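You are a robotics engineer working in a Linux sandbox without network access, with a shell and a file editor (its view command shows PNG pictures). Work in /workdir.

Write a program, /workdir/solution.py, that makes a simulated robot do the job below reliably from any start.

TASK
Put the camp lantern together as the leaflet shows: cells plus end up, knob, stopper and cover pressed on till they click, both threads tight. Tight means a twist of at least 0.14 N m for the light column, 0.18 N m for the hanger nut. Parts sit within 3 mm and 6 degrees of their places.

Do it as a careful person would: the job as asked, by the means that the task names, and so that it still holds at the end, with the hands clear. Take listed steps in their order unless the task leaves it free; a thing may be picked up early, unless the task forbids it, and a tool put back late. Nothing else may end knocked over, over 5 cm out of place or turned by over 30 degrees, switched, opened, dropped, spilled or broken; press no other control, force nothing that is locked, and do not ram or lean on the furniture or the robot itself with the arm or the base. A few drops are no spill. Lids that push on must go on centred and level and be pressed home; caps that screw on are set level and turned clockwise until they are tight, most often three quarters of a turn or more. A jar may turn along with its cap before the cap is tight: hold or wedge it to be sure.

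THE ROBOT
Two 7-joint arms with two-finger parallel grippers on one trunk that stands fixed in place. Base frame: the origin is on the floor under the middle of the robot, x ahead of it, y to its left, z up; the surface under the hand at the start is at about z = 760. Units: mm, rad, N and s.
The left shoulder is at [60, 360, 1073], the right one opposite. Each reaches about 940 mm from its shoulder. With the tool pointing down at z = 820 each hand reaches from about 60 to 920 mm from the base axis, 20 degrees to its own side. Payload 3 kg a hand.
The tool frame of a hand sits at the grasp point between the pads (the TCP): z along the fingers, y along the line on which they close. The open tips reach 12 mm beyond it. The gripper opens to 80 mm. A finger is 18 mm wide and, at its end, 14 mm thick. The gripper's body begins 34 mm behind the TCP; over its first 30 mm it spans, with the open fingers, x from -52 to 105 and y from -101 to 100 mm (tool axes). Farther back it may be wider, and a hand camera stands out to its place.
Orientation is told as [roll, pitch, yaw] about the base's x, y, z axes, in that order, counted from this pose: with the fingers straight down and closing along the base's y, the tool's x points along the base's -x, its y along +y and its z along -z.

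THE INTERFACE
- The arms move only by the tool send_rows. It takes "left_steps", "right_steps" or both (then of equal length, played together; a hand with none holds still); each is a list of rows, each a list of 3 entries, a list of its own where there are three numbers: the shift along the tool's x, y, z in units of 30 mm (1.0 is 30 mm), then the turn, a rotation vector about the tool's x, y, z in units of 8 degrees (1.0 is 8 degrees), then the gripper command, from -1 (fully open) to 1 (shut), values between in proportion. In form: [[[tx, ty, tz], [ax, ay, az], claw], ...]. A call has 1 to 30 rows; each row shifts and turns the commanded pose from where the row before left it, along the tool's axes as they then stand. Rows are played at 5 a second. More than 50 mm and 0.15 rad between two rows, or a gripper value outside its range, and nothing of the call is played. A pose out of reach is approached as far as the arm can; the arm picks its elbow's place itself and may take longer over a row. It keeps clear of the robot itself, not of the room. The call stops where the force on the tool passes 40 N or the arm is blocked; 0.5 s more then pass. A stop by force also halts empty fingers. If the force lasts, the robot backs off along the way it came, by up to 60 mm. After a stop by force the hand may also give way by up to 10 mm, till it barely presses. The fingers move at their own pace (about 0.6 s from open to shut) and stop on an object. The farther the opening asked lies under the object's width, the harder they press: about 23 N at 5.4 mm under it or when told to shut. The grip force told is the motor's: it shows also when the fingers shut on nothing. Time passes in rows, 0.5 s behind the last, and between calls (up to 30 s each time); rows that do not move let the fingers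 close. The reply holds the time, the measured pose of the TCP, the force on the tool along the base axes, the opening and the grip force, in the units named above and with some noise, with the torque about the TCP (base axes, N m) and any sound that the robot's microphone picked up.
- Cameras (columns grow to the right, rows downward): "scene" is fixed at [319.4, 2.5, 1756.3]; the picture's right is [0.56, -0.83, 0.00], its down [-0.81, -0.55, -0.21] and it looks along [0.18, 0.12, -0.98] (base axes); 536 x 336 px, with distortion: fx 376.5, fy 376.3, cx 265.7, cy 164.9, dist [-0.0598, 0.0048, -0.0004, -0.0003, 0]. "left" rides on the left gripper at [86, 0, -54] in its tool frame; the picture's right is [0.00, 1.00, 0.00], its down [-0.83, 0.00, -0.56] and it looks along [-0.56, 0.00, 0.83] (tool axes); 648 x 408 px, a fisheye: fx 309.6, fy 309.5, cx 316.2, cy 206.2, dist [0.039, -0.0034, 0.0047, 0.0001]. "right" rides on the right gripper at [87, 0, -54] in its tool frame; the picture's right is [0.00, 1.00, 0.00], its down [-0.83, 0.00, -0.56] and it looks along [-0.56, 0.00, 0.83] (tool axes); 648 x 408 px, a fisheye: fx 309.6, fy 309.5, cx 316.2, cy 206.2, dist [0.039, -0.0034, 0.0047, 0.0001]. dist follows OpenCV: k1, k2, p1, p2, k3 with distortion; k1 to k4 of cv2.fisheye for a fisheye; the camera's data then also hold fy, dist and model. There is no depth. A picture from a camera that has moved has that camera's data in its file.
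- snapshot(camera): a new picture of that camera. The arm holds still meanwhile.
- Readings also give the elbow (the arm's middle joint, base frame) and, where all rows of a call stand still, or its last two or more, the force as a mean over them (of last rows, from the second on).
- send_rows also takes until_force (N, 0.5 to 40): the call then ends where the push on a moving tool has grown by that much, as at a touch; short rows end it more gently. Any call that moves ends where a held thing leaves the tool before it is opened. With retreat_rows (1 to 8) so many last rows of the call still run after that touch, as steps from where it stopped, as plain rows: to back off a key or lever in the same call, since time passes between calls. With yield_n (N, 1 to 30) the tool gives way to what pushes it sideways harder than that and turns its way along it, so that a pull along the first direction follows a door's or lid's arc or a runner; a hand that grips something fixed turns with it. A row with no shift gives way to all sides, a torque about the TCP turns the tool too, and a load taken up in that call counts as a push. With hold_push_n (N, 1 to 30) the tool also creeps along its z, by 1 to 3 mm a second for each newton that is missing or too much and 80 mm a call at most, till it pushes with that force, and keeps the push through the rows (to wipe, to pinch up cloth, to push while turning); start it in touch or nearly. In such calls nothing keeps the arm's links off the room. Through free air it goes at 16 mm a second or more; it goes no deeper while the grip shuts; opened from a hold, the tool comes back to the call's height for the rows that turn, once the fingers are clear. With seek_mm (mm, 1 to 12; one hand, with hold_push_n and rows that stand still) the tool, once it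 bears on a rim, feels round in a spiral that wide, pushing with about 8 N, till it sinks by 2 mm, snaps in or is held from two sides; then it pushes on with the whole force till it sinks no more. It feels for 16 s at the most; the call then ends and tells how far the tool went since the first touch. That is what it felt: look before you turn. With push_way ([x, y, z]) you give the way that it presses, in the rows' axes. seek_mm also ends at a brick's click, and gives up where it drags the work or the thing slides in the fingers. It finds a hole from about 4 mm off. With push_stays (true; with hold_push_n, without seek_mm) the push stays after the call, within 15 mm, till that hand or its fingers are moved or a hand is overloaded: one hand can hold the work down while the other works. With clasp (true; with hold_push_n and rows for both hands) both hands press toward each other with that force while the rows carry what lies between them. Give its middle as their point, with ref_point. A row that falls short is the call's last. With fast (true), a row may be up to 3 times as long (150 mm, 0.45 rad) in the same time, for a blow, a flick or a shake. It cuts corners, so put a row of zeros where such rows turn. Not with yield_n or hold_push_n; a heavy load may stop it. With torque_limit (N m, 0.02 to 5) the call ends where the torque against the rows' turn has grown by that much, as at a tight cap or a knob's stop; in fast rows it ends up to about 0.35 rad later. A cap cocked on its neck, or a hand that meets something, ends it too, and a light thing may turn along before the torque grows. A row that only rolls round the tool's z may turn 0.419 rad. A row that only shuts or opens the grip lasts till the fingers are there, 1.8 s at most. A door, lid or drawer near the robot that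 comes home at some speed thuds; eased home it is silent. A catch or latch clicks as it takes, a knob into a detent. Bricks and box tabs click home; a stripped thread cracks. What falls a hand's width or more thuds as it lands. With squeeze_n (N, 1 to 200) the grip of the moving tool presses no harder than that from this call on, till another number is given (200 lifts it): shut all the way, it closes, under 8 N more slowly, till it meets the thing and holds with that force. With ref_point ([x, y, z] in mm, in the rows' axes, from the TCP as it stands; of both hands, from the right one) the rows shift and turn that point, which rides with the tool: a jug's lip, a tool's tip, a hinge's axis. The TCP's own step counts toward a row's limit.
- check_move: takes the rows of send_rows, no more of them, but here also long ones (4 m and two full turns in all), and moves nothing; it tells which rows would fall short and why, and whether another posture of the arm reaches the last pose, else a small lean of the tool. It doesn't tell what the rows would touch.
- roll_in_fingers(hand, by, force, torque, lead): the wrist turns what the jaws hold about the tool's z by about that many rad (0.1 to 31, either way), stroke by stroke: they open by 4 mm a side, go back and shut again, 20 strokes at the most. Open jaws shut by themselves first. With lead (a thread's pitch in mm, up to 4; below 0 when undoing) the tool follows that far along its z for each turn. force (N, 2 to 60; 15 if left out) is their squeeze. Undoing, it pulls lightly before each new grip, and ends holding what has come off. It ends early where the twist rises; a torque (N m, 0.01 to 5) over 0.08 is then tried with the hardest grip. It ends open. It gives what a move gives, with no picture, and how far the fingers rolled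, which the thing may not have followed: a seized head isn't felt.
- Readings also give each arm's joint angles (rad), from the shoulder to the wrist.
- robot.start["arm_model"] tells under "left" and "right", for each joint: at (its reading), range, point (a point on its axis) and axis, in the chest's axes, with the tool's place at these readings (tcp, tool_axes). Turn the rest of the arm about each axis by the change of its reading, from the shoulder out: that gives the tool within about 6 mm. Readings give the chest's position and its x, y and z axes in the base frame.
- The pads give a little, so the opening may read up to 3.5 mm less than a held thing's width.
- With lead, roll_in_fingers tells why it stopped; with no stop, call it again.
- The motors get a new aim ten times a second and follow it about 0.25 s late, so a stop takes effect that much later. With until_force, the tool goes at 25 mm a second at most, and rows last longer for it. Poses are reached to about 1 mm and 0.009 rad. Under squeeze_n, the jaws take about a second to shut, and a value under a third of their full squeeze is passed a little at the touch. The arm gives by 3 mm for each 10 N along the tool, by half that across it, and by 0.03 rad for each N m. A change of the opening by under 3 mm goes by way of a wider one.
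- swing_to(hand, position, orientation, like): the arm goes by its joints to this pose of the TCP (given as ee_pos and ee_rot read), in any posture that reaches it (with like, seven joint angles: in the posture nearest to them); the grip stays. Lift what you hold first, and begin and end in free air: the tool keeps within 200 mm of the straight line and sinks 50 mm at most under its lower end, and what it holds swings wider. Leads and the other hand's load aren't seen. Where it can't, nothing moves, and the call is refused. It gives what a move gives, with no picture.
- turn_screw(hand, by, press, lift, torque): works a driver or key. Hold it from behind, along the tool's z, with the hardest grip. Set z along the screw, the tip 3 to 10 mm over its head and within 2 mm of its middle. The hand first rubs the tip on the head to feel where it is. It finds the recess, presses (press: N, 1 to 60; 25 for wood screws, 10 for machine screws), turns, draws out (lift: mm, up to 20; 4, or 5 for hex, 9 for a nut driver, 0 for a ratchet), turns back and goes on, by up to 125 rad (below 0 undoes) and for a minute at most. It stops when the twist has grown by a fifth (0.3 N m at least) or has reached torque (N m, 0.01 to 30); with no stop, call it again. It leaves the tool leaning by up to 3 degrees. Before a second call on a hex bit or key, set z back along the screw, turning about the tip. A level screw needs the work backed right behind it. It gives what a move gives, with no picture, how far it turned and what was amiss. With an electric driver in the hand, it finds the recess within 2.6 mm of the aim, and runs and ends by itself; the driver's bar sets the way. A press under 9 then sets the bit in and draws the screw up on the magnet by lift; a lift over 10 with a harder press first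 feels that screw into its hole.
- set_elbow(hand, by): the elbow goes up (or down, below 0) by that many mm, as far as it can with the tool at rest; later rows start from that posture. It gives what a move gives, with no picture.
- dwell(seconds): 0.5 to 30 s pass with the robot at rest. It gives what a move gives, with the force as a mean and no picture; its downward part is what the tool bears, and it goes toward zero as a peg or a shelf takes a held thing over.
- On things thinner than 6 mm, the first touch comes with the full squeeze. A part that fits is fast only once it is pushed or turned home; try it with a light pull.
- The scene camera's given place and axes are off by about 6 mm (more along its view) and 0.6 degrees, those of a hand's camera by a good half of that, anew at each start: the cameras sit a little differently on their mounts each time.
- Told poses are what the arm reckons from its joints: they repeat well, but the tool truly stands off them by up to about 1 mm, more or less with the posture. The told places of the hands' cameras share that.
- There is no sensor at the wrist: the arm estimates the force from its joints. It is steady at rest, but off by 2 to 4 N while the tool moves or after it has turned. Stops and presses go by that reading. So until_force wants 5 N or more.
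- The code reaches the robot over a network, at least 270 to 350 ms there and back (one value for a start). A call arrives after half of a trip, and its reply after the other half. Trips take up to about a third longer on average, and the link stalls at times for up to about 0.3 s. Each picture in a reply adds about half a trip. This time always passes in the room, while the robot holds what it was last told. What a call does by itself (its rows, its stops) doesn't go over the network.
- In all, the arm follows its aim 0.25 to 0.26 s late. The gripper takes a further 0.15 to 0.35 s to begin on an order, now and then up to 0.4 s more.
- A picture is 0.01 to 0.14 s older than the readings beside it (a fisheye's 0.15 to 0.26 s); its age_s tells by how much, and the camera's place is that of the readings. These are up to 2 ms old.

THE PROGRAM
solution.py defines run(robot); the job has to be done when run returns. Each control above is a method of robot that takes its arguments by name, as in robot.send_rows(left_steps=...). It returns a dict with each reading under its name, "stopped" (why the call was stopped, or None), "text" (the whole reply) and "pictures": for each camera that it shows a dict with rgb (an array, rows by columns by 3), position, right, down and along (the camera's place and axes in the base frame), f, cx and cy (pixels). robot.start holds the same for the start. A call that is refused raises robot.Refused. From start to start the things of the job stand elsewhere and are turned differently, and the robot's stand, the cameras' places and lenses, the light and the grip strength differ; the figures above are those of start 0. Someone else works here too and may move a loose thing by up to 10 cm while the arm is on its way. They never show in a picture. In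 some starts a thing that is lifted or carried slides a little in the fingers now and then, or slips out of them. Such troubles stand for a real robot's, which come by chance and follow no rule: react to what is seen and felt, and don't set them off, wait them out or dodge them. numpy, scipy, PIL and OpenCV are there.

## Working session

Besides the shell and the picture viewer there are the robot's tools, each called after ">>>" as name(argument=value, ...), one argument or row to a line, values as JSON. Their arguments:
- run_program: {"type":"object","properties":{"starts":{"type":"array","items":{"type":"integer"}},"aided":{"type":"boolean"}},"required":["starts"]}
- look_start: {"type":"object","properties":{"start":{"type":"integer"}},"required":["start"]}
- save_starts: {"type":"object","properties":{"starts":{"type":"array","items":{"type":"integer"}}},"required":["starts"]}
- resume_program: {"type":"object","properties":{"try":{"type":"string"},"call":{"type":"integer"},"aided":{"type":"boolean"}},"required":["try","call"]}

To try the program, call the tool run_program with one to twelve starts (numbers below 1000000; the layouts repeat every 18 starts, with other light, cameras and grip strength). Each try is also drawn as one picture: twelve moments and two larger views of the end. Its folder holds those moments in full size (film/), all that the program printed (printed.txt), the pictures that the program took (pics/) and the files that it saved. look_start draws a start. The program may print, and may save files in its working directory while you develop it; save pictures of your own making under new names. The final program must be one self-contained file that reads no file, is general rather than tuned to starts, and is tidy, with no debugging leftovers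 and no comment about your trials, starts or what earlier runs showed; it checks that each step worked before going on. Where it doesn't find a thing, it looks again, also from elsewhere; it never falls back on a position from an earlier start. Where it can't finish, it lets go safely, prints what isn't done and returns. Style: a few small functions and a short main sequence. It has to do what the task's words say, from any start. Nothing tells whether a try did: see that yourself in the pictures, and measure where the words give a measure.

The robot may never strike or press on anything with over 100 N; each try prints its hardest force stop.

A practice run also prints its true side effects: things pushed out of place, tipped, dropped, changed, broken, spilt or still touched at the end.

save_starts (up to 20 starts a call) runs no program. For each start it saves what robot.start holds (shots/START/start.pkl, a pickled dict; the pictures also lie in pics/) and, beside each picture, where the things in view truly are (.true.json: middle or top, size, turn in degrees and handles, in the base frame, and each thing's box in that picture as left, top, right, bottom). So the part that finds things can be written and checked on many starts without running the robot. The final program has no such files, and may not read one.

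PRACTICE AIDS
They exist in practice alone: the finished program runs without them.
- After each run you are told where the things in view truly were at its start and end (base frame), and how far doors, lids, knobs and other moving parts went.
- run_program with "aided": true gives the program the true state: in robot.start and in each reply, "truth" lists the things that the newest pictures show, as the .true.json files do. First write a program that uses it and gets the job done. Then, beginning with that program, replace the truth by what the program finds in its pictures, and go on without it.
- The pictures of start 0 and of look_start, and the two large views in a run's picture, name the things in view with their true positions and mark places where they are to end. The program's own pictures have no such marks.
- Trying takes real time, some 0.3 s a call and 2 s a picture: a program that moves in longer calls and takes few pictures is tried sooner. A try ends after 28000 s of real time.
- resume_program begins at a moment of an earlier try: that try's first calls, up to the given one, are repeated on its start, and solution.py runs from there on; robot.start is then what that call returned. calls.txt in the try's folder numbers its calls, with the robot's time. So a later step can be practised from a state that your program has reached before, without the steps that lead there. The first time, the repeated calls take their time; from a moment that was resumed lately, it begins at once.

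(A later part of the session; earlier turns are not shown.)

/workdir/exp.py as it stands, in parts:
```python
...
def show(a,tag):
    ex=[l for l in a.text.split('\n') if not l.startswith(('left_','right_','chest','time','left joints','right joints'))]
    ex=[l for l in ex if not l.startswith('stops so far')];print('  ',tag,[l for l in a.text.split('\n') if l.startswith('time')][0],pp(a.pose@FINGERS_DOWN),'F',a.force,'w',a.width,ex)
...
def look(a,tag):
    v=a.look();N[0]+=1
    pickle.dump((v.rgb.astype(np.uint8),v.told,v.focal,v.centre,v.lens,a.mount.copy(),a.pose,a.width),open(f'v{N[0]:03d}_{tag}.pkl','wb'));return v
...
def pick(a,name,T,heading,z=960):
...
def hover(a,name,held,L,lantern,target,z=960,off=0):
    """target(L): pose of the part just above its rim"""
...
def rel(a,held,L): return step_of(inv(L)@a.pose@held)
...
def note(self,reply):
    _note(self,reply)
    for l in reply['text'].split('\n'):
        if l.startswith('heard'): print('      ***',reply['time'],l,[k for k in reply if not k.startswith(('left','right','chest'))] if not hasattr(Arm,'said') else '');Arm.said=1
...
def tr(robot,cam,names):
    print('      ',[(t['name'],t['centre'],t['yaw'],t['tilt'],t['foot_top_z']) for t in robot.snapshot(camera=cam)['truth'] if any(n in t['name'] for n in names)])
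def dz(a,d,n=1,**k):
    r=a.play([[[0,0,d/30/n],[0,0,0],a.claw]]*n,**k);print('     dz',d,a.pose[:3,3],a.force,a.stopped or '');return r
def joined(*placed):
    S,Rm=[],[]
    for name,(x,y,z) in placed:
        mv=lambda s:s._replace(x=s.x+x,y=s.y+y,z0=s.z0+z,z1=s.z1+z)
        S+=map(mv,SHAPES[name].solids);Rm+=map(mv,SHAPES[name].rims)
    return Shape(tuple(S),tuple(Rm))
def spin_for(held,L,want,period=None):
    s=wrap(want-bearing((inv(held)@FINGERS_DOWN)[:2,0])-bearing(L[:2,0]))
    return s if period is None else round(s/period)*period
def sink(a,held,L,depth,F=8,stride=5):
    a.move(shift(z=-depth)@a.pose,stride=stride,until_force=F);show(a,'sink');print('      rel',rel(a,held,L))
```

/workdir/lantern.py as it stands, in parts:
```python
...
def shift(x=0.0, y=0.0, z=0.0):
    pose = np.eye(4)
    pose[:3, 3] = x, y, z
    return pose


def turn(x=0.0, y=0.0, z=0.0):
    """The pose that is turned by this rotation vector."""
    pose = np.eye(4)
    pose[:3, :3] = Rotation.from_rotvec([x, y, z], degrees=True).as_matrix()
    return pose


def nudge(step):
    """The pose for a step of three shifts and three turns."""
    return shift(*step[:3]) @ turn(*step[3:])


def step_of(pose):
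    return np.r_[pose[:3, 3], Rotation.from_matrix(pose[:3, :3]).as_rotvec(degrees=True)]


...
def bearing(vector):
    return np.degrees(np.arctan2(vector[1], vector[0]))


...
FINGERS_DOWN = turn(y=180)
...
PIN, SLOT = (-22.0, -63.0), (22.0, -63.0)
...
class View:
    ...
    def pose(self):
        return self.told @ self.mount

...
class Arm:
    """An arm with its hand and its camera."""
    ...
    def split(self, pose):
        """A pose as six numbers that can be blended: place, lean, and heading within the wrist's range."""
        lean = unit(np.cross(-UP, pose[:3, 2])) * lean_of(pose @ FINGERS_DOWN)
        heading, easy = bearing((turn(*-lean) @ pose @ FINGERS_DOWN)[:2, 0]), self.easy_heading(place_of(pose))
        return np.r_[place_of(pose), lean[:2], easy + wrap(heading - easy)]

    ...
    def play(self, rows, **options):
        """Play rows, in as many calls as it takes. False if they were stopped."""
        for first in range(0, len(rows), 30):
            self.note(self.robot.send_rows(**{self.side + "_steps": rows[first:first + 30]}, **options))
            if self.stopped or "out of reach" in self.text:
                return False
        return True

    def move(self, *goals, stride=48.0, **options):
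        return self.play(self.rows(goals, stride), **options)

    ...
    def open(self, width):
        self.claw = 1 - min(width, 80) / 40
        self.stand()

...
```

>>> resume_program(
  try="010_start1",
  call=53,
  aided=true,
)

```text
start 1: the program ran to its end; ended at 213 s after 92 calls; force stops 0; side effects: none; picture: runs/013_start1/film.png
truly, at the start (base frame, mm): lantern base middle [691.0, 59.0, 785.0], turned 117.0 degrees; purple cell middle [692.0, 347.0, 799.0], turned -90.0 degrees; purple cell middle [692.0, 309.0, 799.0], turned -90.0 degrees; purple cell middle [692.0, 271.0, 799.0], turned -90.0 degrees; purple cell middle [760.0, 161.0, 793.0], turned -78.0 degrees; frosted globe middle [603.0, 209.0, 803.0], turned -120.0 degrees; guard rod middle [692.0, -33.0, 808.0], turned -90.0 degrees; guard rod middle [692.0, -71.0, 808.0], turned -90.0 degrees; guard rod middle [692.0, -109.0, 808.0], turned -90.0 degrees; guard rod middle [692.0, -147.0, 808.0], turned -90.0 degrees; lantern roof middle [543.0, 89.0, 778.0], turned -69.0 degrees; dimmer knob middle [538.0, -201.0, 774.0], turned -105.0 degrees; port stopper middle [458.0, -37.0, 776.0], turned 62.0 degrees; battery cover middle [578.0, 377.0, 802.0], turned 42.0 degrees; light column middle [405.0, 119.0, 807.0], turned 42.0 degrees; hanger nut middle [452.0, 65.0, 783.0], turned 12.0 degrees
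truly, at the end (base frame, mm): lantern base middle [691.0, 58.0, 785.0], turned 118.0 degrees; frosted globe middle [603.0, 209.0, 803.0], turned -120.0 degrees; guard rod middle [692.0, -33.0, 808.0], turned -92.0 degrees; guard rod middle [692.0, -71.0, 808.0], turned -90.0 degrees; guard rod middle [692.0, -109.0, 808.0], turned -90.0 degrees; guard rod middle [692.0, -147.0, 808.0], turned -90.0 degrees; lantern roof middle [543.0, 89.0, 778.0], turned -69.0 degrees; dimmer knob middle [743.0, 60.0, 797.0], turned -17.0 degrees; port stopper middle [723.0, 99.0, 792.0], turned 119.0 degrees; battery cover middle [677.0, 50.0, 832.0], turned 27.0 degrees; light column middle [405.0, 119.0, 807.0], turned 42.0 degrees; hanger nut middle [452.0, 65.0, 783.0], turned 12.0 degrees; beige kit board middle [582.0, 100.0, 771.0], turned -90.0 degrees; cross bit middle [790.0, 76.0, 766.0], turned -92.0 degrees; pocket pry bar middle [791.0, 100.0, 764.0], turned -92.0 degrees; pry bar cover plate middle [791.0, 112.0, 768.0], turned -92.0 degrees
85]
   open time: 174.8 [686.5  78.6 830.8] yaw -61.9 lean 0.4 F [-0.3  0.8  1.2] w 26.2 []
       [('lantern base', [691.0, 58.0, 785.0], 118.0, 0, [766.0, 804.0]), ('purple cell', [649.0, 59.0, 805.0], -61.0, 0, [772.0, 837.0]), ('purple cell', [668.0, 22.0, 805.0], -62.0, 0, [772.0, 837.0]), ('purple cell', [706.0, 42.0, 805.0], -62.0, 0, [772.0, 837.0]), ('purple cell', [686.0, 79.0, 805.0], -50.0, 0, [772.0, 837.0])]
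cover at [578.8 376.7 766.6] yaw 42.1 lean 0.2 0.8944150838748508
   at grip time: 184.2 [579.1 376.3 838.4] yaw -47.9 lean 0.2 F [-1.7  0.3  0.9] w 62.6 []
   shut time: 186.3 [579.1 376.5 838.5] yaw -47.9 lean 0.3 F [-1.1  1.   0.8] w 47.9 []
   hover time: 191.3 [710.2 -12.  924.2] yaw -61.8 lean 0.5 F [-1.   1.3 -1.4] w 47.9 []
held [ 0.13  0.47  0.28 -0.08 -0.64 -0.06] 0.8215566058267629 372
lantern [676.9  50.2 766.6] yaw 117.9 lean 0.1 [-0.05  0.83  0.35 -0.01  0.   -0.07] 0.8731405564097865 619
   near time: 194.3 [677.5  50.  912.5] yaw -62.3 lean 0.8 F [-1.1 -0.2 -0.9] w 47.9 []
     off [ 0.54 -0.14  2.72 -0.17 -0.03 -0.2 ]
     off [ 0.01  0.31  2.43  0.34 -0.14 -0.2 ]
     off [-0.18 -0.25  0.92 -0.17 -0.14  0.26]
   above time: 198.3 [677.4  49.2 882.3] yaw -62.3 lean 0.8 F [-1.  -1.8  2.1] w 47.9 []
      rel [ -0.62  -0.42  43.47  -0.29  -0.2  -90.26]
      *** 200.6 heard: snap ['stopped', 'text', 'time', 'heard', 'truth', 'pictures']
   sink time: 200.6 [677.8  50.4 868.8] yaw -62.2 lean 0.8 F [-1.5  1.2  3.8] w 47.9 ['heard: snap']
      rel [  0.27  -1.26  29.97  -0.25  -0.15 -90.15]
     dz 2.5 [677.8  50.4 868.8] [-1.5  2.8  8.8] 
      rel [  0.27  -1.33  29.97  -0.29  -0.2  -90.15]
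     dz 2.5 [677.8  50.3 868.8] [-2.7  3.7 12.3] 
      rel [  0.18  -1.28  29.97  -0.29  -0.2  -90.15]
     dz 2.5 [677.9  50.3 868.8] [-4.9  4.9 17.3] 
      rel [  0.13  -1.37  29.97  -0.29  -0.2  -90.15]
     dz 2.5 [678.   50.2 868.8] [-6.1  5.5 21.1] 
      rel [ -0.    -1.41  29.97  -0.29  -0.2  -90.15]
     dz -7 [678.1  50.1 868.8] [-1.5  2.9  8.5] 
   open time: 209.3 [678.   50.1 868.8] yaw -62.1 lean 0.7 F [ 0.5  0.3 -0.7] w 59.8 []
       [('lantern base', [691.0, 58.0, 785.0], 118.0, 0, [766.0, 804.0]), ('purple cell', [649.0, 59.0, 805.0], -61.0, 0, [772.0, 837.0]), ('purple cell', [668.0, 22.0, 805.0], -62.0, 0, [772.0, 837.0]), ('purple cell', [706.0, 42.0, 805.0], -62.0, 0, [772.0, 837.0]), ('purple cell', [686.0, 78.0, 805.0], -50.0, 0, [772.0, 837.0]), ('battery cover', [677.0, 50.0, 832.0], 27.0, 0, [796.0, 868.0])]
```

```bash
cd /workdir && cat runs/013*/printed.txt | cut -c1-260; tail -1 runs/013*/calls.txt
```

```text
cell at [692.3 347.6 766.4] yaw -0.0 lean 0.4 0.652364720852909
   at grip time: 91.7 [692.6 347.3 824.9] yaw -90.4 lean 0.4 F [-0.4 -1.5 -1.1] w 32.2 []
   shut time: 93.1 [692.5 347.4 824.2] yaw -90.4 lean 0.4 F [-0.3 -1.6 -0.8] w 17.5 []
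   hover time: 98.7 [647.6  59.6 877. ] yaw -62.1 lean 0.7 F [-1.3 -1.1 -1.6] w 17.5 []
held [ 0.1  -0.29  0.22  0.02 -0.51  0.  ] 0.8805691631216752 95
lantern [677.2  50.9 766.4] yaw 118.1 lean 0.1 [-0.05  0.13  0.12 -0.05  0.05  0.27] 0.8592173306131802 707
   near time: 100.4 [650.1  59.3 865.3] yaw -61.6 lean 0.4 F [ 0.2  0.2 -1.5] w 17.5 []
     off [ 1.15 -0.84  2.85  0.18  0.12  0.13]
     off [-0.6   1.37  2.45  0.18  0.12  0.13]
     off [-0.39 -0.76  0.86 -0.33 -0.28  0.13]
   sink time: 105.1 [648.5  59.2 830.2] yaw -61.7 lean 1.0 F [-2.2  0.  -0.5] w 17.5 ["stopped in row 9 (left hand): the force on the tool changed by as much as was asked; the commanded pose now lies on the row's line, as far along as the tool got"]
      rel [ 20.4   20.8    5.76  -0.53  -0.09 -89.38]
   open time: 106.7 [648.5  59.2 830.1] yaw -61.6 lean 1.1 F [-1.9 -0.4 -0.2] w 25.5 []
cell at [692.5 309.7 766.6] yaw -0.0 lean 0.5 0.7005116173261127
   at grip time: 115.9 [692.5 310.  824.3] yaw -90.1 lean 0.1 F [0.  0.  0.7] w 32.2 []
   shut time: 117.3 [692.4 310.  824.2] yaw -90.1 lean 0.1 F [ 0.3 -0.1  0.7] w 17.5 []
   hover time: 122.7 [668.6  22.4 879.5] yaw -62.1 lean 1.1 F [1.1 0.2 0.5] w 17.5 []
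held [ 0.09 -0.11  0.48 -0.08 -0.66  0.  ] 0.8686430936164045 94
lantern [677.2  50.7 766.6] yaw 118.1 lean 0.0 [-0.16  0.05  0.14  0.02 -0.04  0.06] 0.8593369461372405 833
   near time: 124.4 [669.   23.6 865.7] yaw -61.6 lean 0.7 F [-0.6  0.8  1.2] w 17.5 []
     off [0.75 0.66 3.03 0.39 0.33 0.35]
     off [ 0.25 -0.08  1.74 -0.24 -0.24 -0.17]
   sink time: 128.2 [668.3  23.  830.3] yaw -62.1 lean 0.3 F [-0.2 -1.  -0.9] w 17.5 ["stopped in row 9 (left hand): the force on the tool changed by as much as was asked; the commanded pose now lies on the row's line, as far along as the tool got"]
      rel [-21.11  20.7    5.64  -0.24   0.04 -90.12]
   open time: 129.6 [667.8  22.9 830.3] yaw -62.1 lean 0.3 F [ 0.   0.4 -0.9] w 25.5 []
cell at [692.6 271.6 766.8] yaw -0.0 lean 0.2 0.7896218249220546
   at grip time: 138.8 [692.7 271.7 824.6] yaw -89.9 lean 0.3 F [ 0.5 -0.4 -0.6] w 31.8 []
   shut time: 140.2 [692.6 271.8 824.8] yaw -89.9 lean 0.3 F [-0.3 -0.3  0.2] w 17.5 []
   hover time: 145.5 [704.8  41.5 876.9] yaw -62.0 lean 0.5 F [ 1.5 -0.6 -1.4] w 17.5 []
held [-0.1  -0.14  0.41 -0.13 -0.65 -0.  ] 0.8565143666769329 95
lantern [677.7  50.  766.3] yaw 118.1 lean 0.0 [-0.86 -0.05 -0.26  0.01 -0.01 -0.07] 0.8263435710825034 929
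   near time: 147.2 [706.1  42.2 866. ] yaw -62.1 lean 0.7 F [ 0.7  0.2 -0.1] w 17.5 []
     off [-0.    0.61  3.3  -0.02  0.39 -0.03]
     off [-0.52 -0.5   1.4   0.09 -0.18 -0.04]
     off [ 0.34  0.6   1.1   0.09 -0.12 -0.04]
   sink time: 151.9 [705.7  41.8 831.2] yaw -62.1 lean 0.6 F [-0.6 -0.8 -0.1] w 17.5 ["stopped in row 9 (left hand): the force on the tool changed by as much as was asked; the commanded pose now lies on the row's line, as far along as the tool got"]
      rel [-20.44 -20.97   6.5   -0.02  -0.17 -90.28]
   open time: 153.5 [705.7  41.8 831.2] yaw -62.1 lean 0.6 F [-0.6 -1.2 -0.7] w 26.6 []
cell at [760.5 161.  761. ] yaw -0.0 lean 0.4 0.8315095906091933
   at grip time: 162.4 [760.7 161.3 818.7] yaw -90.1 lean 0.3 F [-0.4  0.1  1.1] w 32.5 []
   shut time: 163.8 [760.7 161.4 818.9] yaw -90.1 lean 0.3 F [-0.2 -0.1  1.3] w 17.5 []
   hover time: 168.8 [685.6  78.6 877.3] yaw -62.3 lean 0.3 F [-0.4  0.2 -0.2] w 17.5 []
held [ 0.31 -0.22  0.67  0.06  0.02 -0.  ] 0.8629905386974938 95
lantern [677.6  50.6 766.3] yaw 118.0 lean 0.1 [ 0.59 -0.23 -0.04  0.01  0.06 -0.05] 0.8012873776257038 835
   near time: 170.5 [686.4  78.5 865.3] yaw -61.9 lean 0.4 F [ 0.  -1.  -0.6] w 17.5 []
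     off [-0.07 -0.18  2.45  0.16 -0.18  0.11]
   sink time: 173.4 [686.5  78.6 830.8] yaw -61.9 lean 0.4 F [-0.5  1.3  1.2] w 17.5 ["stopped in row 9 (left hand): the force on the tool changed by as much as was asked; the commanded pose now lies on the row's line, as far along as the tool got"]
      rel [ 20.9  -21.06   5.95  -0.02  -0.26 -89.85]
   open time: 174.8 [686.5  78.6 830.8] yaw -61.9 lean 0.4 F [-0.3  0.8  1.2] w 26.2 []
       [('lantern base', [691.0, 58.0, 785.0], 118.0, 0, [766.0, 804.0]), ('purple cell', [649.0, 59.0, 805.0], -61.0, 0, [772.0, 837.0]), ('purple cell', [668.0, 22.0, 805.0], -62.0, 0, [772.0, 837.0]), ('purple cell', [706.0, 42.0, 805.0], -62.0, 0, [772.0, 
cover at [578.8 376.7 766.6] yaw 42.1 lean 0.2 0.8944150838748508
   at grip time: 184.2 [579.1 376.3 838.4] yaw -47.9 lean 0.2 F [-1.7  0.3  0.9] w 62.6 []
   shut time: 186.3 [579.1 376.5 838.5] yaw -47.9 lean 0.3 F [-1.1  1.   0.8] w 47.9 []
   hover time: 191.3 [710.2 -12.  924.2] yaw -61.8 lean 0.5 F [-1.   1.3 -1.4] w 47.9 []
held [ 0.13  0.47  0.28 -0.08 -0.64 -0.06] 0.8215566058267629 372
lantern [676.9  50.2 766.6] yaw 117.9 lean 0.1 [-0.05  0.83  0.35 -0.01  0.   -0.07] 0.8731405564097865 619
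   near time: 194.3 [677.5  50.  912.5] yaw -62.3 lean 0.8 F [-1.1 -0.2 -0.9] w 47.9 []
     off [ 0.54 -0.14  2.72 -0.17 -0.03 -0.2 ]
     off [ 0.01  0.31  2.43  0.34 -0.14 -0.2 ]
     off [-0.18 -0.25  0.92 -0.17 -0.14  0.26]
   above time: 198.3 [677.4  49.2 882.3] yaw -62.3 lean 0.8 F [-1.  -1.8  2.1] w 47.9 []
      rel [ -0.62  -0.42  43.47  -0.29  -0.2  -90.26]
      *** 200.6 heard: snap ['stopped', 'text', 'time', 'heard', 'truth', 'pictures']
   sink time: 200.6 [677.8  50.4 868.8] yaw -62.2 lean 0.8 F [-1.5  1.2  3.8] w 47.9 ['heard: snap']
      rel [  0.27  -1.26  29.97  -0.25  -0.15 -90.15]
     dz 2.5 [677.8  50.4 868.8] [-1.5  2.8  8.8] 
      rel [  0.27  -1.33  29.97  -0.29  -0.2  -90.15]
     dz 2.5 [677.8  50.3 868.8] [-2.7  3.7 12.3] 
      rel [  0.18  -1.28  29.97  -0.29  -0.2  -90.15]
     dz 2.5 [677.9  50.3 868.8] [-4.9  4.9 17.3] 
      rel [  0.13  -1.37  29.97  -0.29  -0.2  -90.15]
     dz 2.5 [678.   50.2 868.8] [-6.1  5.5 21.1] 
      rel [ -0.    -1.41  29.97  -0.29  -0.2  -90.15]
     dz -7 [678.1  50.1 868.8] [-1.5  2.9  8.5] 
   open time: 209.3 [678.   50.1 868.8] yaw -62.1 lean 0.7 F [ 0.5  0.3 -0.7] w 59.8 []
       [('lantern base', [691.0, 58.0, 785.0], 118.0, 0, [766.0, 804.0]), ('purple cell', [649.0, 59.0, 805.0], -61.0, 0, [772.0, 837.0]), ('purple cell', [668.0, 22.0, 805.0], -62.0, 0, [772.0, 837.0]), ('purple cell', [706.0, 42.0, 805.0], -62.0, 0, [772.0, 
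145 212.7 s send_rows
```

```bash
cd /workdir
cat > solution.py <<'E'
import sys; sys.path.insert(0,'/workdir')
from exp import *
def run(robot):
    a=Arm(robot,'left');a.mount[:]=nudge([1.88,-1.18,-0.36,0.07,0.09,-0.06]);a.claw=-1
    L=shift(677.3,50.3,766.3)@turn(z=117.8);placed=[('base',(0,0,0)),('knob',(*PIN,22)),('stopper',(*SLOT,14.7)),('cover',(0,0,30))]
    held=pick(a,'column',shift(405,119,760),lambda T:-60)
    spin=spin_for(held,L,50)
    held,L=hover(a,'column',held,L,joined(*placed),lambda L:L@shift(0,0,101.8)@turn(z=spin),z=980)
    print('held',step_of(held@FINGERS_DOWN))
    sink(a,held,L,14,6,3);look(a,'colin')
    dz(a,2)
    for k in range(8):
        a.play([[[0,0,0],[0,0,30/8/3],1]]*3,hold_push_n=4,torque_limit=.2);show(a,'roll');print('      rel',rel(a,held,L),[l for l in a.text.split('\n') if 'left_ft_torque' in l or 'left joints' in l])
    tr(robot,'left',('base','column','cover'))
    r=robot.roll_in_fingers(hand='left',by=12,force=15,torque=.2,lead=2);print(r['text']);a.note(r);print('      rel',rel(a,held,L))
    tr(robot,'left',('base','column','cover'));look(a,'colin')
    a.open(30)
    a.move(shift(z=70)@a.pose,stride=25);look(a,'colafter')
    a.move(shift(z=10)@a.pose)
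E
```

```text
(no output)
```

>>> resume_program(
  try="013_start1",
  call=145,
  aided=true,
)

```text
start 1: the program ran to its end; ended at 303 s after 31 calls; force stops 0; side effects: none; picture: runs/014_start1/film.png
truly, at the start (base frame, mm): lantern base middle [691.0, 59.0, 785.0], turned 117.0 degrees; purple cell middle [692.0, 347.0, 799.0], turned -90.0 degrees; purple cell middle [692.0, 309.0, 799.0], turned -90.0 degrees; purple cell middle [692.0, 271.0, 799.0], turned -90.0 degrees; purple cell middle [760.0, 161.0, 793.0], turned -78.0 degrees; frosted globe middle [603.0, 209.0, 803.0], turned -120.0 degrees; guard rod middle [692.0, -33.0, 808.0], turned -90.0 degrees; guard rod middle [692.0, -71.0, 808.0], turned -90.0 degrees; guard rod middle [692.0, -109.0, 808.0], turned -90.0 degrees; guard rod middle [692.0, -147.0, 808.0], turned -90.0 degrees; lantern roof middle [543.0, 89.0, 778.0], turned -69.0 degrees; dimmer knob middle [538.0, -201.0, 774.0], turned -105.0 degrees; port stopper middle [458.0, -37.0, 776.0], turned 62.0 degrees; battery cover middle [578.0, 377.0, 802.0], turned 42.0 degrees; light column middle [405.0, 119.0, 807.0], turned 42.0 degrees; hanger nut middle [452.0, 65.0, 783.0], turned 12.0 degrees
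truly, at the end (base frame, mm): lantern base middle [691.0, 58.0, 785.0], turned 118.0 degrees; frosted globe middle [603.0, 209.0, 803.0], turned -120.0 degrees; guard rod middle [692.0, -33.0, 808.0], turned -92.0 degrees; guard rod middle [692.0, -71.0, 808.0], turned -90.0 degrees; guard rod middle [692.0, -109.0, 808.0], turned -90.0 degrees; guard rod middle [692.0, -147.0, 808.0], turned -90.0 degrees; lantern roof middle [543.0, 89.0, 778.0], turned -69.0 degrees; dimmer knob middle [743.0, 60.0, 797.0], turned -17.0 degrees; port stopper middle [722.0, 99.0, 792.0], turned 119.0 degrees; battery cover middle [677.0, 51.0, 832.0], turned 28.0 degrees; light column middle [677.0, 50.0, 908.0], turned -55.0 degrees; hanger nut middle [452.0, 65.0, 783.0], turned 12.0 degrees; beige kit board middle [582.0, 100.0, 771.0], turned -90.0 degrees; tip-end screw middle [789.0, 51.0, 767.0], turned -92.0 degrees; cross bit middle [790.0, 76.0, 766.0], turned -92.0 degrees; pry bar cover plate middle [791.0, 112.0, 768.0], turned -92.0 degrees
6  49.7 927.6] yaw -69.5 lean 0.4 F [ 0.9 -0.1  5.1] w 18.9 []
      rel [   0.07   -0.38   97.92    0.1    -0.62 -127.52] ['left_ft_torque: [0.29, 0.17, -0.23]', "left joints allow a turn about the tool's z of: [3.316, -2.793]"]
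   roll time: 242.2 [677.1  49.8 927.7] yaw -100.0 lean 0.4 F [1.1 0.3 4.4] w 18.9 []
      rel [   0.42   -0.34   98.02    0.04   -1.14 -158.  ] ['left_ft_torque: [0.35, 0.24, -0.19]', "left joints allow a turn about the tool's z of: [2.793, -3.316]"]
   roll time: 243.8 [677.2  49.9 927.5] yaw -129.8 lean 0.3 F [ 1.7 -0.4  4.1] w 18.9 []
      rel [  0.33  -0.46  97.82   0.06   1.16 172.2 ] ['left_ft_torque: [0.26, -0.03, -0.09]', "left joints allow a turn about the tool's z of: [2.269, -3.84]"]
   roll time: 245.2 [677.5  50.2 927.2] yaw -159.8 lean 0.2 F [ 0.6 -1.6  3.4] w 18.9 []
      rel [  0.37  -0.92  97.52   0.04   1.03 142.17] ['left_ft_torque: [0.35, 0.0, -0.14]', "left joints allow a turn about the tool's z of: [1.745, -4.363]"]
   roll time: 246.7 [677.3  50.1 927.3] yaw 170.4 lean 0.3 F [ 2.1 -1.5  3.6] w 18.9 []
      rel [  0.03  -0.66  97.62   0.28   0.98 112.37] ['left_ft_torque: [0.23, -0.14, -0.2]', "left joints allow a turn about the tool's z of: [1.222, -4.887]"]
       [('lantern base', [691.0, 58.0, 785.0], 118.0, 0, [766.0, 804.0]), ('battery cover', [677.0, 50.0, 832.0], 28.0, 0, [796.0, 868.0]), ('light column', [677.0, 50.0, 911.0], -87.0, 0, [864.0, 958.0])]
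time: 297.1
left_ee_pos: [676.8, 50.8, 924.4]
left_ee_rot: [0.007, 0.011, -2.754]
left_ft_force: [-0.7, -1.9, 1.5]
left_mean force: [-0.42, -1.72, 1.37]
left_ft_torque: [0.38, -0.27, -0.04]
left_width: 31.5
left_finger_force: 0.0
left_joint angles: [-0.026, 0.672, 0.6, 1.614, -0.442, 0.981, -2.037]
left_elbow: [310.9, 320.0, 1278.1]
right_ee_pos: [350.5, -450.4, 1049.8]
right_ee_rot: [0.0, 0.0, -0.002]
right_ft_force: [0.0, 0.3, 0.8]
right_mean force: [-0.04, 0.51, 0.84]
right_ft_torque: [-0.02, 0.03, 0.05]
right_width: 80.1
right_finger_force: 0.0
right_joint angles: [-0.026, -0.806, -0.265, 2.813, -0.209, 1.126, -0.119]
right_elbow: [-112.9, -377.2, 1349.1]
chest position: [-0.1, -0.1, 1073.0]
chest axes: [[1.0, 0.0, 0.0], [0.0, 1.0, 0.0], [0.0, 0.0, 1.0]]
fingers rolled: 12.008
strokes: 5
      rel [  0.88  -1.06  94.73   0.27   1.71 144.17]
       [('lantern base', [691.0, 58.0, 785.0], 118.0, 0, [766.0, 804.0]), ('battery cover', [677.0, 51.0, 832.0], 28.0, 0, [796.0, 868.0]), ('light column', [677.0, 50.0, 908.0], -55.0, 0, [861.0, 955.0])]
```

```bash
cd /workdir && cat runs/014*/printed.txt | cut -c1-330; tail -22 runs/014*/calls.txt | tr '\n' ';'
```

```text
column at [405.4 117.6 759.7] yaw -0.0 lean 0.6 0.8427027687812463
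   at grip time: 220.7 [405.3 118.4 822.9] yaw -60.0 lean 0.1 F [ 0.5 -0.8 -0.7] w 34.3 []
   shut time: 222.2 [405.3 118.6 823. ] yaw -60.0 lean 0.2 F [ 0.6 -0.6 -0.6] w 18.9 []
   hover time: 228.1 [677.1  49.7 946.6] yaw 49.8 lean 0.7 F [ 0.6  0.7 -3.4] w 18.9 []
held [ 0.11 -0.4  -0.22 -0.3   1.18  0.01] 0.6556002800799396 146
lantern [677.4  49.5 766.5] yaw 118.0 lean 0.1 [-0.77  0.26  0.25  0.03  0.05  0.19] 0.7952722482423237 559
   near time: 229.8 [677.5  49.9 933.9] yaw 50.2 lean 0.7 F [-1.3  1.6 -1.3] w 18.9 []
     off [ 0.17 -0.56  2.42 -0.09 -0.05 -0.  ]
     off [-0.21  0.44  2.82 -0.09 -0.05 -0.  ]
     off [ 0.02 -0.39  0.52 -0.09 -0.05 -0.  ]
held [  0.4   -0.08  63.13  -0.41   0.45 -59.96]
      *** 233.5 heard: pop ['stopped', 'text', 'time', 'heard', 'stopped in row 4 (left hand)', 'truth', 'pictures']
   sink time: 233.5 [677.9  50.5 928. ] yaw 50.2 lean 0.6 F [ 0.   0.5 -0.5] w 18.9 ['heard: pop', "stopped in row 4 (left hand): the force on the tool changed by as much as was asked; the commanded pose now lies on the row's line, as far along as the tool got"]
      rel [ 0.11 -1.07 98.32  0.01  0.27 -7.84]
     dz 2 [677.6  50.3 928. ] [1.  1.7 2.3] 
   roll time: 236.6 [677.8  50.  928. ] yaw 20.2 lean 0.5 F [-1.4  2.7  2.5] w 18.9 []
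      rel [ -0.1   -0.65  98.32   0.04  -0.   -37.8 ] ['left_ft_torque: [-0.41, -0.01, -0.1]', "left joints allow a turn about the tool's z of: [4.887, -1.222]"]
   roll time: 238.0 [677.9  49.6 927.9] yaw -9.7 lean 0.5 F [-1.4  0.5  3.5] w 18.9 []
      rel [ -0.53  -0.39  98.22   0.07  -0.02 -67.71] ['left_ft_torque: [0.05, -0.09, -0.06]', "left joints allow a turn about the tool's z of: [4.363, -1.745]"]
   roll time: 239.4 [678.   49.1 927.9] yaw -39.6 lean 0.3 F [0.2 0.1 4.1] w 18.9 []
      rel [ -0.61  -0.28  98.22   0.24  -0.42 -97.62] ['left_ft_torque: [-0.2, -0.04, -0.16]', "left joints allow a turn about the tool's z of: [3.84, -2.269]"]
   roll time: 240.8 [677.6  49.7 927.6] yaw -69.5 lean 0.4 F [ 0.9 -0.1  5.1] w 18.9 []
      rel [   0.07   -0.38   97.92    0.1    -0.62 -127.52] ['left_ft_torque: [0.29, 0.17, -0.23]', "left joints allow a turn about the tool's z of: [3.316, -2.793]"]
   roll time: 242.2 [677.1  49.8 927.7] yaw -100.0 lean 0.4 F [1.1 0.3 4.4] w 18.9 []
      rel [   0.42   -0.34   98.02    0.04   -1.14 -158.  ] ['left_ft_torque: [0.35, 0.24, -0.19]', "left joints allow a turn about the tool's z of: [2.793, -3.316]"]
   roll time: 243.8 [677.2  49.9 927.5] yaw -129.8 lean 0.3 F [ 1.7 -0.4  4.1] w 18.9 []
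      rel [  0.33  -0.46  97.82   0.06   1.16 172.2 ] ['left_ft_torque: [0.26, -0.03, -0.09]', "left joints allow a turn about the tool's z of: [2.269, -3.84]"]
   roll time: 245.2 [677.5  50.2 927.2] yaw -159.8 lean 0.2 F [ 0.6 -1.6  3.4] w 18.9 []
      rel [  0.37  -0.92  97.52   0.04   1.03 142.17] ['left_ft_torque: [0.35, 0.0, -0.14]', "left joints allow a turn about the tool's z of: [1.745, -4.363]"]
   roll time: 246.7 [677.3  50.1 927.3] yaw 170.4 lean 0.3 F [ 2.1 -1.5  3.6] w 18.9 []
      rel [  0.03  -0.66  97.62   0.28   0.98 112.37] ['left_ft_torque: [0.23, -0.14, -0.2]', "left joints allow a turn about the tool's z of: [1.222, -4.887]"]
       [('lantern base', [691.0, 58.0, 785.0], 118.0, 0, [766.0, 804.0]), ('battery cover', [677.0, 50.0, 832.0], 28.0, 0, [796.0, 868.0]), ('light column', [677.0, 50.0, 911.0], -87.0, 0, [864.0, 958.0])]
time: 297.1
left_ee_pos: [676.8, 50.8, 924.4]
left_ee_rot: [0.007, 0.011, -2.754]
left_ft_force: [-0.7, -1.9, 1.5]
left_mean force: [-0.42, -1.72, 1.37]
left_ft_torque: [0.38, -0.27, -0.04]
left_width: 31.5
left_finger_force: 0.0
left_joint angles: [-0.026, 0.672, 0.6, 1.614, -0.442, 0.981, -2.037]
left_elbow: [310.9, 320.0, 1278.1]
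right_ee_pos: [350.5, -450.4, 1049.8]
right_ee_rot: [0.0, 0.0, -0.002]
right_ft_force: [0.0, 0.3, 0.8]
right_mean force: [-0.04, 0.51, 0.84]
right_ft_torque: [-0.02, 0.03, 0.05]
right_width: 80.1
right_finger_force: 0.0
right_joint angles: [-0.026, -0.806, -0.265, 2.813, -0.209, 1.126, -0.119]
right_elbow: [-112.9, -377.2, 1349.1]
chest position: [-0.1, -0.1, 1073.0]
chest axes: [[1.0, 0.0, 0.0], [0.0, 1.0, 0.0], [0.0, 0.0, 1.0]]
fingers rolled: 12.008
strokes: 5
      rel [  0.88  -1.06  94.73   0.27   1.71 144.17]
       [('lantern base', [691.0, 58.0, 785.0], 118.0, 0, [766.0, 804.0]), ('battery cover', [677.0, 51.0, 832.0], 28.0, 0, [796.0, 868.0]), ('light column', [677.0, 50.0, 908.0], -55.0, 0, [861.0, 955.0])]
155 229.8 s send_rows;156 230.8 s send_rows;157 231.8 s send_rows;158 233.5 s send_rows;159 233.8 s snapshot;160 235.0 s send_rows;161 236.6 s send_rows;162 238.0 s send_rows;163 239.4 s send_rows;164 240.8 s send_rows;165 242.2 s send_rows;166 243.8 s send_rows;167 245.2 s send_rows;168 246.7 s send_rows;169 247.0 s snapshot;170 297.1 s roll_in_fingers;171 297.5 s snapshot;172 297.9 s snapshot;173 299.6 s send_rows;174 301.1 s send_rows;175 301.4 s snapshot;176 302.5 s send_rows;
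```

```bash
cd /workdir && cat >> exp.py <<'E'
def extra(r): return [l for l in r['text'].split('\n') if not l.startswith(('left_','right_','chest','left joints','right joints'))]
E
cat > solution.py <<'E'
import sys; sys.path.insert(0,'/workdir')
from exp import *
def run(robot):
    a=Arm(robot,'left');a.mount[:]=nudge([1.88,-1.18,-0.36,0.07,0.09,-0.06]);a.claw=1-31/40
    L=shift(677.3,50.3,766.3)@turn(z=117.8);placed=[('base',(0,0,0)),('knob',(*PIN,22)),('stopper',(*SLOT,14.7)),('cover',(0,0,30))]
    for k in range(2):
        r=robot.roll_in_fingers(hand='left',by=12,force=15,torque=.2,lead=1.25);print(extra(r),[k for k in r if not k.startswith(('left','right'))]);a.note(r);show(a,'rolled')
        tr(robot,'left',('base','column','cover'))
    look(a,'colin')
    a.open(30)
    a.move(shift(z=70)@a.pose,stride=25);look(a,'colafter')
    G=shift(723,99.3,805)@turn(z=-152)@FINGERS_DOWN
    G=L@shift(*SLOT,37)@turn(z=-90)@FINGERS_DOWN
    print('done')
    a.move(shift(z=10)@a.pose)
E
```

```text
(no output)
```

>>> resume_program(
  try="014_start1",
  call=170,
  aided=true,
)

```text
start 1: the program ran to its end; ended at 358 s after 9 calls; force stops 0; side effects: none; picture: runs/015_start1/film.png
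truly, at the start (base frame, mm): lantern base middle [691.0, 59.0, 785.0], turned 117.0 degrees; purple cell middle [692.0, 347.0, 799.0], turned -90.0 degrees; purple cell middle [692.0, 309.0, 799.0], turned -90.0 degrees; purple cell middle [692.0, 271.0, 799.0], turned -90.0 degrees; purple cell middle [760.0, 161.0, 793.0], turned -78.0 degrees; frosted globe middle [603.0, 209.0, 803.0], turned -120.0 degrees; guard rod middle [692.0, -33.0, 808.0], turned -90.0 degrees; guard rod middle [692.0, -71.0, 808.0], turned -90.0 degrees; guard rod middle [692.0, -109.0, 808.0], turned -90.0 degrees; guard rod middle [692.0, -147.0, 808.0], turned -90.0 degrees; lantern roof middle [543.0, 89.0, 778.0], turned -69.0 degrees; dimmer knob middle [538.0, -201.0, 774.0], turned -105.0 degrees; port stopper middle [458.0, -37.0, 776.0], turned 62.0 degrees; battery cover middle [578.0, 377.0, 802.0], turned 42.0 degrees; light column middle [405.0, 119.0, 807.0], turned 42.0 degrees; hanger nut middle [452.0, 65.0, 783.0], turned 12.0 degrees
truly, at the end (base frame, mm): lantern base middle [691.0, 58.0, 785.0], turned 117.0 degrees; frosted globe middle [603.0, 209.0, 803.0], turned -120.0 degrees; guard rod middle [692.0, -33.0, 808.0], turned -92.0 degrees; guard rod middle [692.0, -71.0, 808.0], turned -90.0 degrees; guard rod middle [692.0, -109.0, 808.0], turned -90.0 degrees; guard rod middle [692.0, -147.0, 808.0], turned -90.0 degrees; lantern roof middle [543.0, 89.0, 778.0], turned -69.0 degrees; dimmer knob middle [743.0, 60.0, 797.0], turned -17.0 degrees; port stopper middle [723.0, 99.0, 792.0], turned 118.0 degrees; battery cover middle [677.0, 50.0, 832.0], turned 28.0 degrees; light column middle [677.0, 50.0, 907.0], turned 153.0 degrees; hanger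 nut middle [452.0, 65.0, 783.0], turned 12.0 degrees; beige kit board middle [582.0, 100.0, 771.0], turned -90.0 degrees; cross bit middle [790.0, 76.0, 766.0], turned -92.0 degrees; pry bar cover plate middle [791.0, 112.0, 768.0], turned -92.0 degrees; pocket pry bar middle [791.0, 100.0, 764.0], turned -92.0 degrees
['time: 323.8', 'fingers rolled: 2.409', 'strokes: 3', 'stopped: the twist at the wrist rose to the torque asked for'] ['stopped', 'text', 'time', 'chest position', 'chest axes', 'fingers rolled', 'strokes', 'truth', 'pictures']
   rolled time: 323.8 [676.6  50.5 925. ] yaw -109.1 lean 0.5 F [ 0.9 -1.4  0.6] w 31.1 ['fingers rolled: 2.409', 'strokes: 3', 'stopped: the twist at the wrist rose to the torque asked for']
       [('lantern base', [691.0, 58.0, 785.0], 118.0, 0, [766.0, 804.0]), ('battery cover', [677.0, 50.0, 832.0], 28.0, 0, [796.0, 868.0]), ('light column', [677.0, 50.0, 907.0], 160.0, 0, [860.0, 954.0])]
['time: 352.3', 'fingers rolled: 2.356', 'strokes: 4', 'stopped: the twist at the wrist rose to the torque asked for'] ['stopped', 'text', 'time', 'chest position', 'chest axes', 'fingers rolled', 'strokes', 'truth', 'pictures']
   rolled time: 352.3 [677.1  50.8 925.4] yaw -66.1 lean 0.1 F [ 0.7 -1.4  0.3] w 31.1 ['fingers rolled: 2.356', 'strokes: 4', 'stopped: the twist at the wrist rose to the torque asked for']
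       [('lantern base', [691.0, 58.0, 785.0], 117.0, 0, [766.0, 804.0]), ('battery cover', [677.0, 50.0, 832.0], 28.0, 0, [796.0, 868.0]), ('light column', [677.0, 50.0, 907.0], 153.0, 0, [860.0, 954.0]), ('pry bar cover plate', [791.0, 112.0, 768.0], -92.0, 0, [767.0, 770.0])]
done
```

```bash
cd /workdir && cat runs/015*/printed.txt | cut -c1-530; tail -12 runs/015*/calls.txt | tr '\n' ';'
```

```text
['time: 323.8', 'fingers rolled: 2.409', 'strokes: 3', 'stopped: the twist at the wrist rose to the torque asked for'] ['stopped', 'text', 'time', 'chest position', 'chest axes', 'fingers rolled', 'strokes', 'truth', 'pictures']
   rolled time: 323.8 [676.6  50.5 925. ] yaw -109.1 lean 0.5 F [ 0.9 -1.4  0.6] w 31.1 ['fingers rolled: 2.409', 'strokes: 3', 'stopped: the twist at the wrist rose to the torque asked for']
       [('lantern base', [691.0, 58.0, 785.0], 118.0, 0, [766.0, 804.0]), ('battery cover', [677.0, 50.0, 832.0], 28.0, 0, [796.0, 868.0]), ('light column', [677.0, 50.0, 907.0], 160.0, 0, [860.0, 954.0])]
['time: 352.3', 'fingers rolled: 2.356', 'strokes: 4', 'stopped: the twist at the wrist rose to the torque asked for'] ['stopped', 'text', 'time', 'chest position', 'chest axes', 'fingers rolled', 'strokes', 'truth', 'pictures']
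   rolled time: 352.3 [677.1  50.8 925.4] yaw -66.1 lean 0.1 F [ 0.7 -1.4  0.3] w 31.1 ['fingers rolled: 2.356', 'strokes: 4', 'stopped: the twist at the wrist rose to the torque asked for']
       [('lantern base', [691.0, 58.0, 785.0], 117.0, 0, [766.0, 804.0]), ('battery cover', [677.0, 50.0, 832.0], 28.0, 0, [796.0, 868.0]), ('light column', [677.0, 50.0, 907.0], 153.0, 0, [860.0, 954.0]), ('pry bar cover plate', [791.0, 112.0, 768.0], -92.0, 0, [767.0, 770.0])]
done
168 246.7 s send_rows;169 247.0 s snapshot;170 297.1 s roll_in_fingers;171 323.8 s roll_in_fingers;172 324.1 s snapshot;173 352.3 s roll_in_fingers;174 352.6 s snapshot;175 353.0 s snapshot;176 354.7 s send_rows;177 356.1 s send_rows;178 356.4 s snapshot;179 357.6 s send_rows;
```

```bash
cd /workdir && cat > solution.py <<'E'
import sys; sys.path.insert(0,'/workdir')
from exp import *
def run(robot):
    a=Arm(robot,'left');a.mount[:]=nudge([1.88,-1.18,-0.36,0.07,0.09,-0.06]);a.claw=1-31/40
    a.move(a.pose@turn(z=-90))
    a.claw=1
    def tq(tag,r): print(tag,round(bearing((a.pose@FINGERS_DOWN)[:2,0]),1),r['left_ft_torque'],r['left_ft_force'],r['left_finger_force'],r['left_width'],r['stopped'],end=' ');tr(robot,'left',('base','column'))
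    r=robot.send_rows(left_steps=[[[0,0,0],[0,0,0],1]],squeeze_n=200);a.note(r);tq('shut',r)
    for d in [0,0,-3,-3,-3,-3,-3,-3,-3,3,3,3,3,3,3,3,3,3,3,3,3,3,3,3,3,5,5,5,5,-2,-2]:
        r=robot.send_rows(left_steps=[[[0,0,0],[0,0,d/8],1]]+[[[0,0,0],[0,0,0],1]]*2);a.note(r);tq(d,r)
E
```

```text
(no output)
```

>>> resume_program(
  try="015_start1",
  call=171,
  aided=true,
)

```text
start 1: the program ran to its end; ended at 387 s after 65 calls; force stops 0; side effects: lantern column is still touched; picture: runs/016_start1/film.png
truly, at the start (base frame, mm): lantern base middle [691.0, 59.0, 785.0], turned 117.0 degrees; purple cell middle [692.0, 347.0, 799.0], turned -90.0 degrees; purple cell middle [692.0, 309.0, 799.0], turned -90.0 degrees; purple cell middle [692.0, 271.0, 799.0], turned -90.0 degrees; purple cell middle [760.0, 161.0, 793.0], turned -78.0 degrees; frosted globe middle [603.0, 209.0, 803.0], turned -120.0 degrees; guard rod middle [692.0, -33.0, 808.0], turned -90.0 degrees; guard rod middle [692.0, -71.0, 808.0], turned -90.0 degrees; guard rod middle [692.0, -109.0, 808.0], turned -90.0 degrees; guard rod middle [692.0, -147.0, 808.0], turned -90.0 degrees; lantern roof middle [543.0, 89.0, 778.0], turned -69.0 degrees; dimmer knob middle [538.0, -201.0, 774.0], turned -105.0 degrees; port stopper middle [458.0, -37.0, 776.0], turned 62.0 degrees; battery cover middle [578.0, 377.0, 802.0], turned 42.0 degrees; light column middle [405.0, 119.0, 807.0], turned 42.0 degrees; hanger nut middle [452.0, 65.0, 783.0], turned 12.0 degrees
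truly, at the end (base frame, mm): lantern base middle [693.0, 55.0, 785.0], turned 107.0 degrees; frosted globe middle [603.0, 209.0, 803.0], turned -120.0 degrees; guard rod middle [692.0, -33.0, 808.0], turned -92.0 degrees; guard rod middle [692.0, -71.0, 808.0], turned -90.0 degrees; guard rod middle [692.0, -109.0, 808.0], turned -90.0 degrees; guard rod middle [692.0, -147.0, 808.0], turned -90.0 degrees; lantern roof middle [543.0, 89.0, 778.0], turned -69.0 degrees; port stopper middle [731.0, 90.0, 792.0], turned 108.0 degrees; battery cover middle [677.0, 50.0, 832.0], turned 18.0 degrees; light column middle [677.0, 50.0, 907.0], turned 145.0 degrees; hanger nut middle [452.0, 65.0, 783.0], turned 12.0 degrees; beige kit board middle [582.0, 100.0, 771.0], turned -90.0 degrees; cross bit middle [790.0, 76.0, 766.0], turned -92.0 degrees; pocket pry bar middle [791.0, 100.0, 764.0], turned -92.0 degrees; pry bar cover plate middle [791.0, 112.0, 768.0], turned -92.0 degrees; flat bit middle [791.0, 110.0, 766.0], turned -92.0 degrees
], 118.0, 0, [766.0, 804.0]), ('light column', [677.0, 50.0, 907.0], 152.0, 0, [860.0, 954.0])]
3 -30.9 [0.16, -0.08, 0.21] [-0.1, 0.0, -0.4] 44.9 18.9 None        [('lantern base', [691.0, 58.0, 785.0], 117.0, 0, [766.0, 804.0]), ('light column', [677.0, 50.0, 907.0], 152.0, 0, [860.0, 954.0])]
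3 -33.8 [0.3, -0.08, -0.03] [0.5, -1.3, -0.7] 45.0 18.9 None        [('lantern base', [691.0, 58.0, 785.0], 117.0, 0, [766.0, 804.0]), ('light column', [677.0, 50.0, 907.0], 152.0, 0, [860.0, 954.0])]
3 -36.6 [0.23, -0.12, 0.23] [0.1, -0.9, -0.6] 45.4 18.9 None        [('lantern base', [691.0, 58.0, 785.0], 117.0, 0, [766.0, 804.0]), ('light column', [677.0, 50.0, 907.0], 152.0, 0, [860.0, 954.0])]
3 -39.6 [-0.01, -0.08, 0.18] [-0.2, -1.0, -0.8] 45.2 18.9 None        [('lantern base', [691.0, 58.0, 785.0], 117.0, 0, [766.0, 804.0]), ('light column', [677.0, 50.0, 907.0], 152.0, 0, [860.0, 954.0])]
3 -42.3 [0.0, -0.04, 0.32] [-0.2, -1.6, -1.1] 45.3 18.9 None        [('lantern base', [691.0, 58.0, 785.0], 117.0, 0, [766.0, 804.0]), ('light column', [677.0, 50.0, 907.0], 151.0, 0, [860.0, 954.0])]
3 -45.6 [0.13, -0.12, 0.05] [0.1, -1.4, -0.5] 45.0 18.9 None        [('lantern base', [691.0, 57.0, 785.0], 115.0, 0, [766.0, 804.0]), ('light column', [677.0, 50.0, 907.0], 150.0, 0, [860.0, 954.0])]
5 -50.7 [0.12, 0.01, 0.32] [1.0, -0.7, 1.3] 45.4 18.9 None        [('lantern base', [692.0, 56.0, 785.0], 112.0, 0, [766.0, 804.0]), ('light column', [677.0, 50.0, 907.0], 146.0, 0, [860.0, 954.0])]
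5 -55.5 [0.2, -0.05, 0.22] [0.4, 0.0, 1.0] 45.0 18.9 None        [('lantern base', [692.0, 56.0, 785.0], 109.0, 0, [766.0, 804.0]), ('light column', [677.0, 50.0, 907.0], 144.0, 0, [860.0, 954.0])]
5 -60.7 [0.24, -0.11, 0.08] [0.6, -0.9, 3.5] 45.1 18.9 None        [('lantern base', [693.0, 55.0, 785.0], 107.0, 0, [766.0, 804.0]), ('light column', [677.0, 50.0, 907.0], 142.0, 0, [860.0, 954.0])]
5 -65.7 [0.12, 0.16, 0.19] [2.3, 0.0, 0.1] 45.5 18.9 None        [('lantern base', [693.0, 55.0, 785.0], 107.0, 0, [766.0, 804.0]), ('light column', [677.0, 50.0, 907.0], 142.0, 0, [860.0, 954.0])]
-2 -64.3 [0.21, 0.13, -0.24] [0.1, -1.0, 1.7] 45.0 18.9 None        [('lantern base', [693.0, 55.0, 785.0], 107.0, 0, [766.0, 804.0]), ('light column', [677.0, 50.0, 907.0], 143.0, 0, [860.0, 954.0])]
-2 -62.5 [0.2, 0.3, -0.17] [-0.2, -1.5, 1.1] 45.3 18.9 None        [('lantern base', [693.0, 55.0, 785.0], 107.0, 0, [766.0, 804.0]), ('light column', [677.0, 50.0, 907.0], 145.0, 0, [860.0, 955.0])]
```

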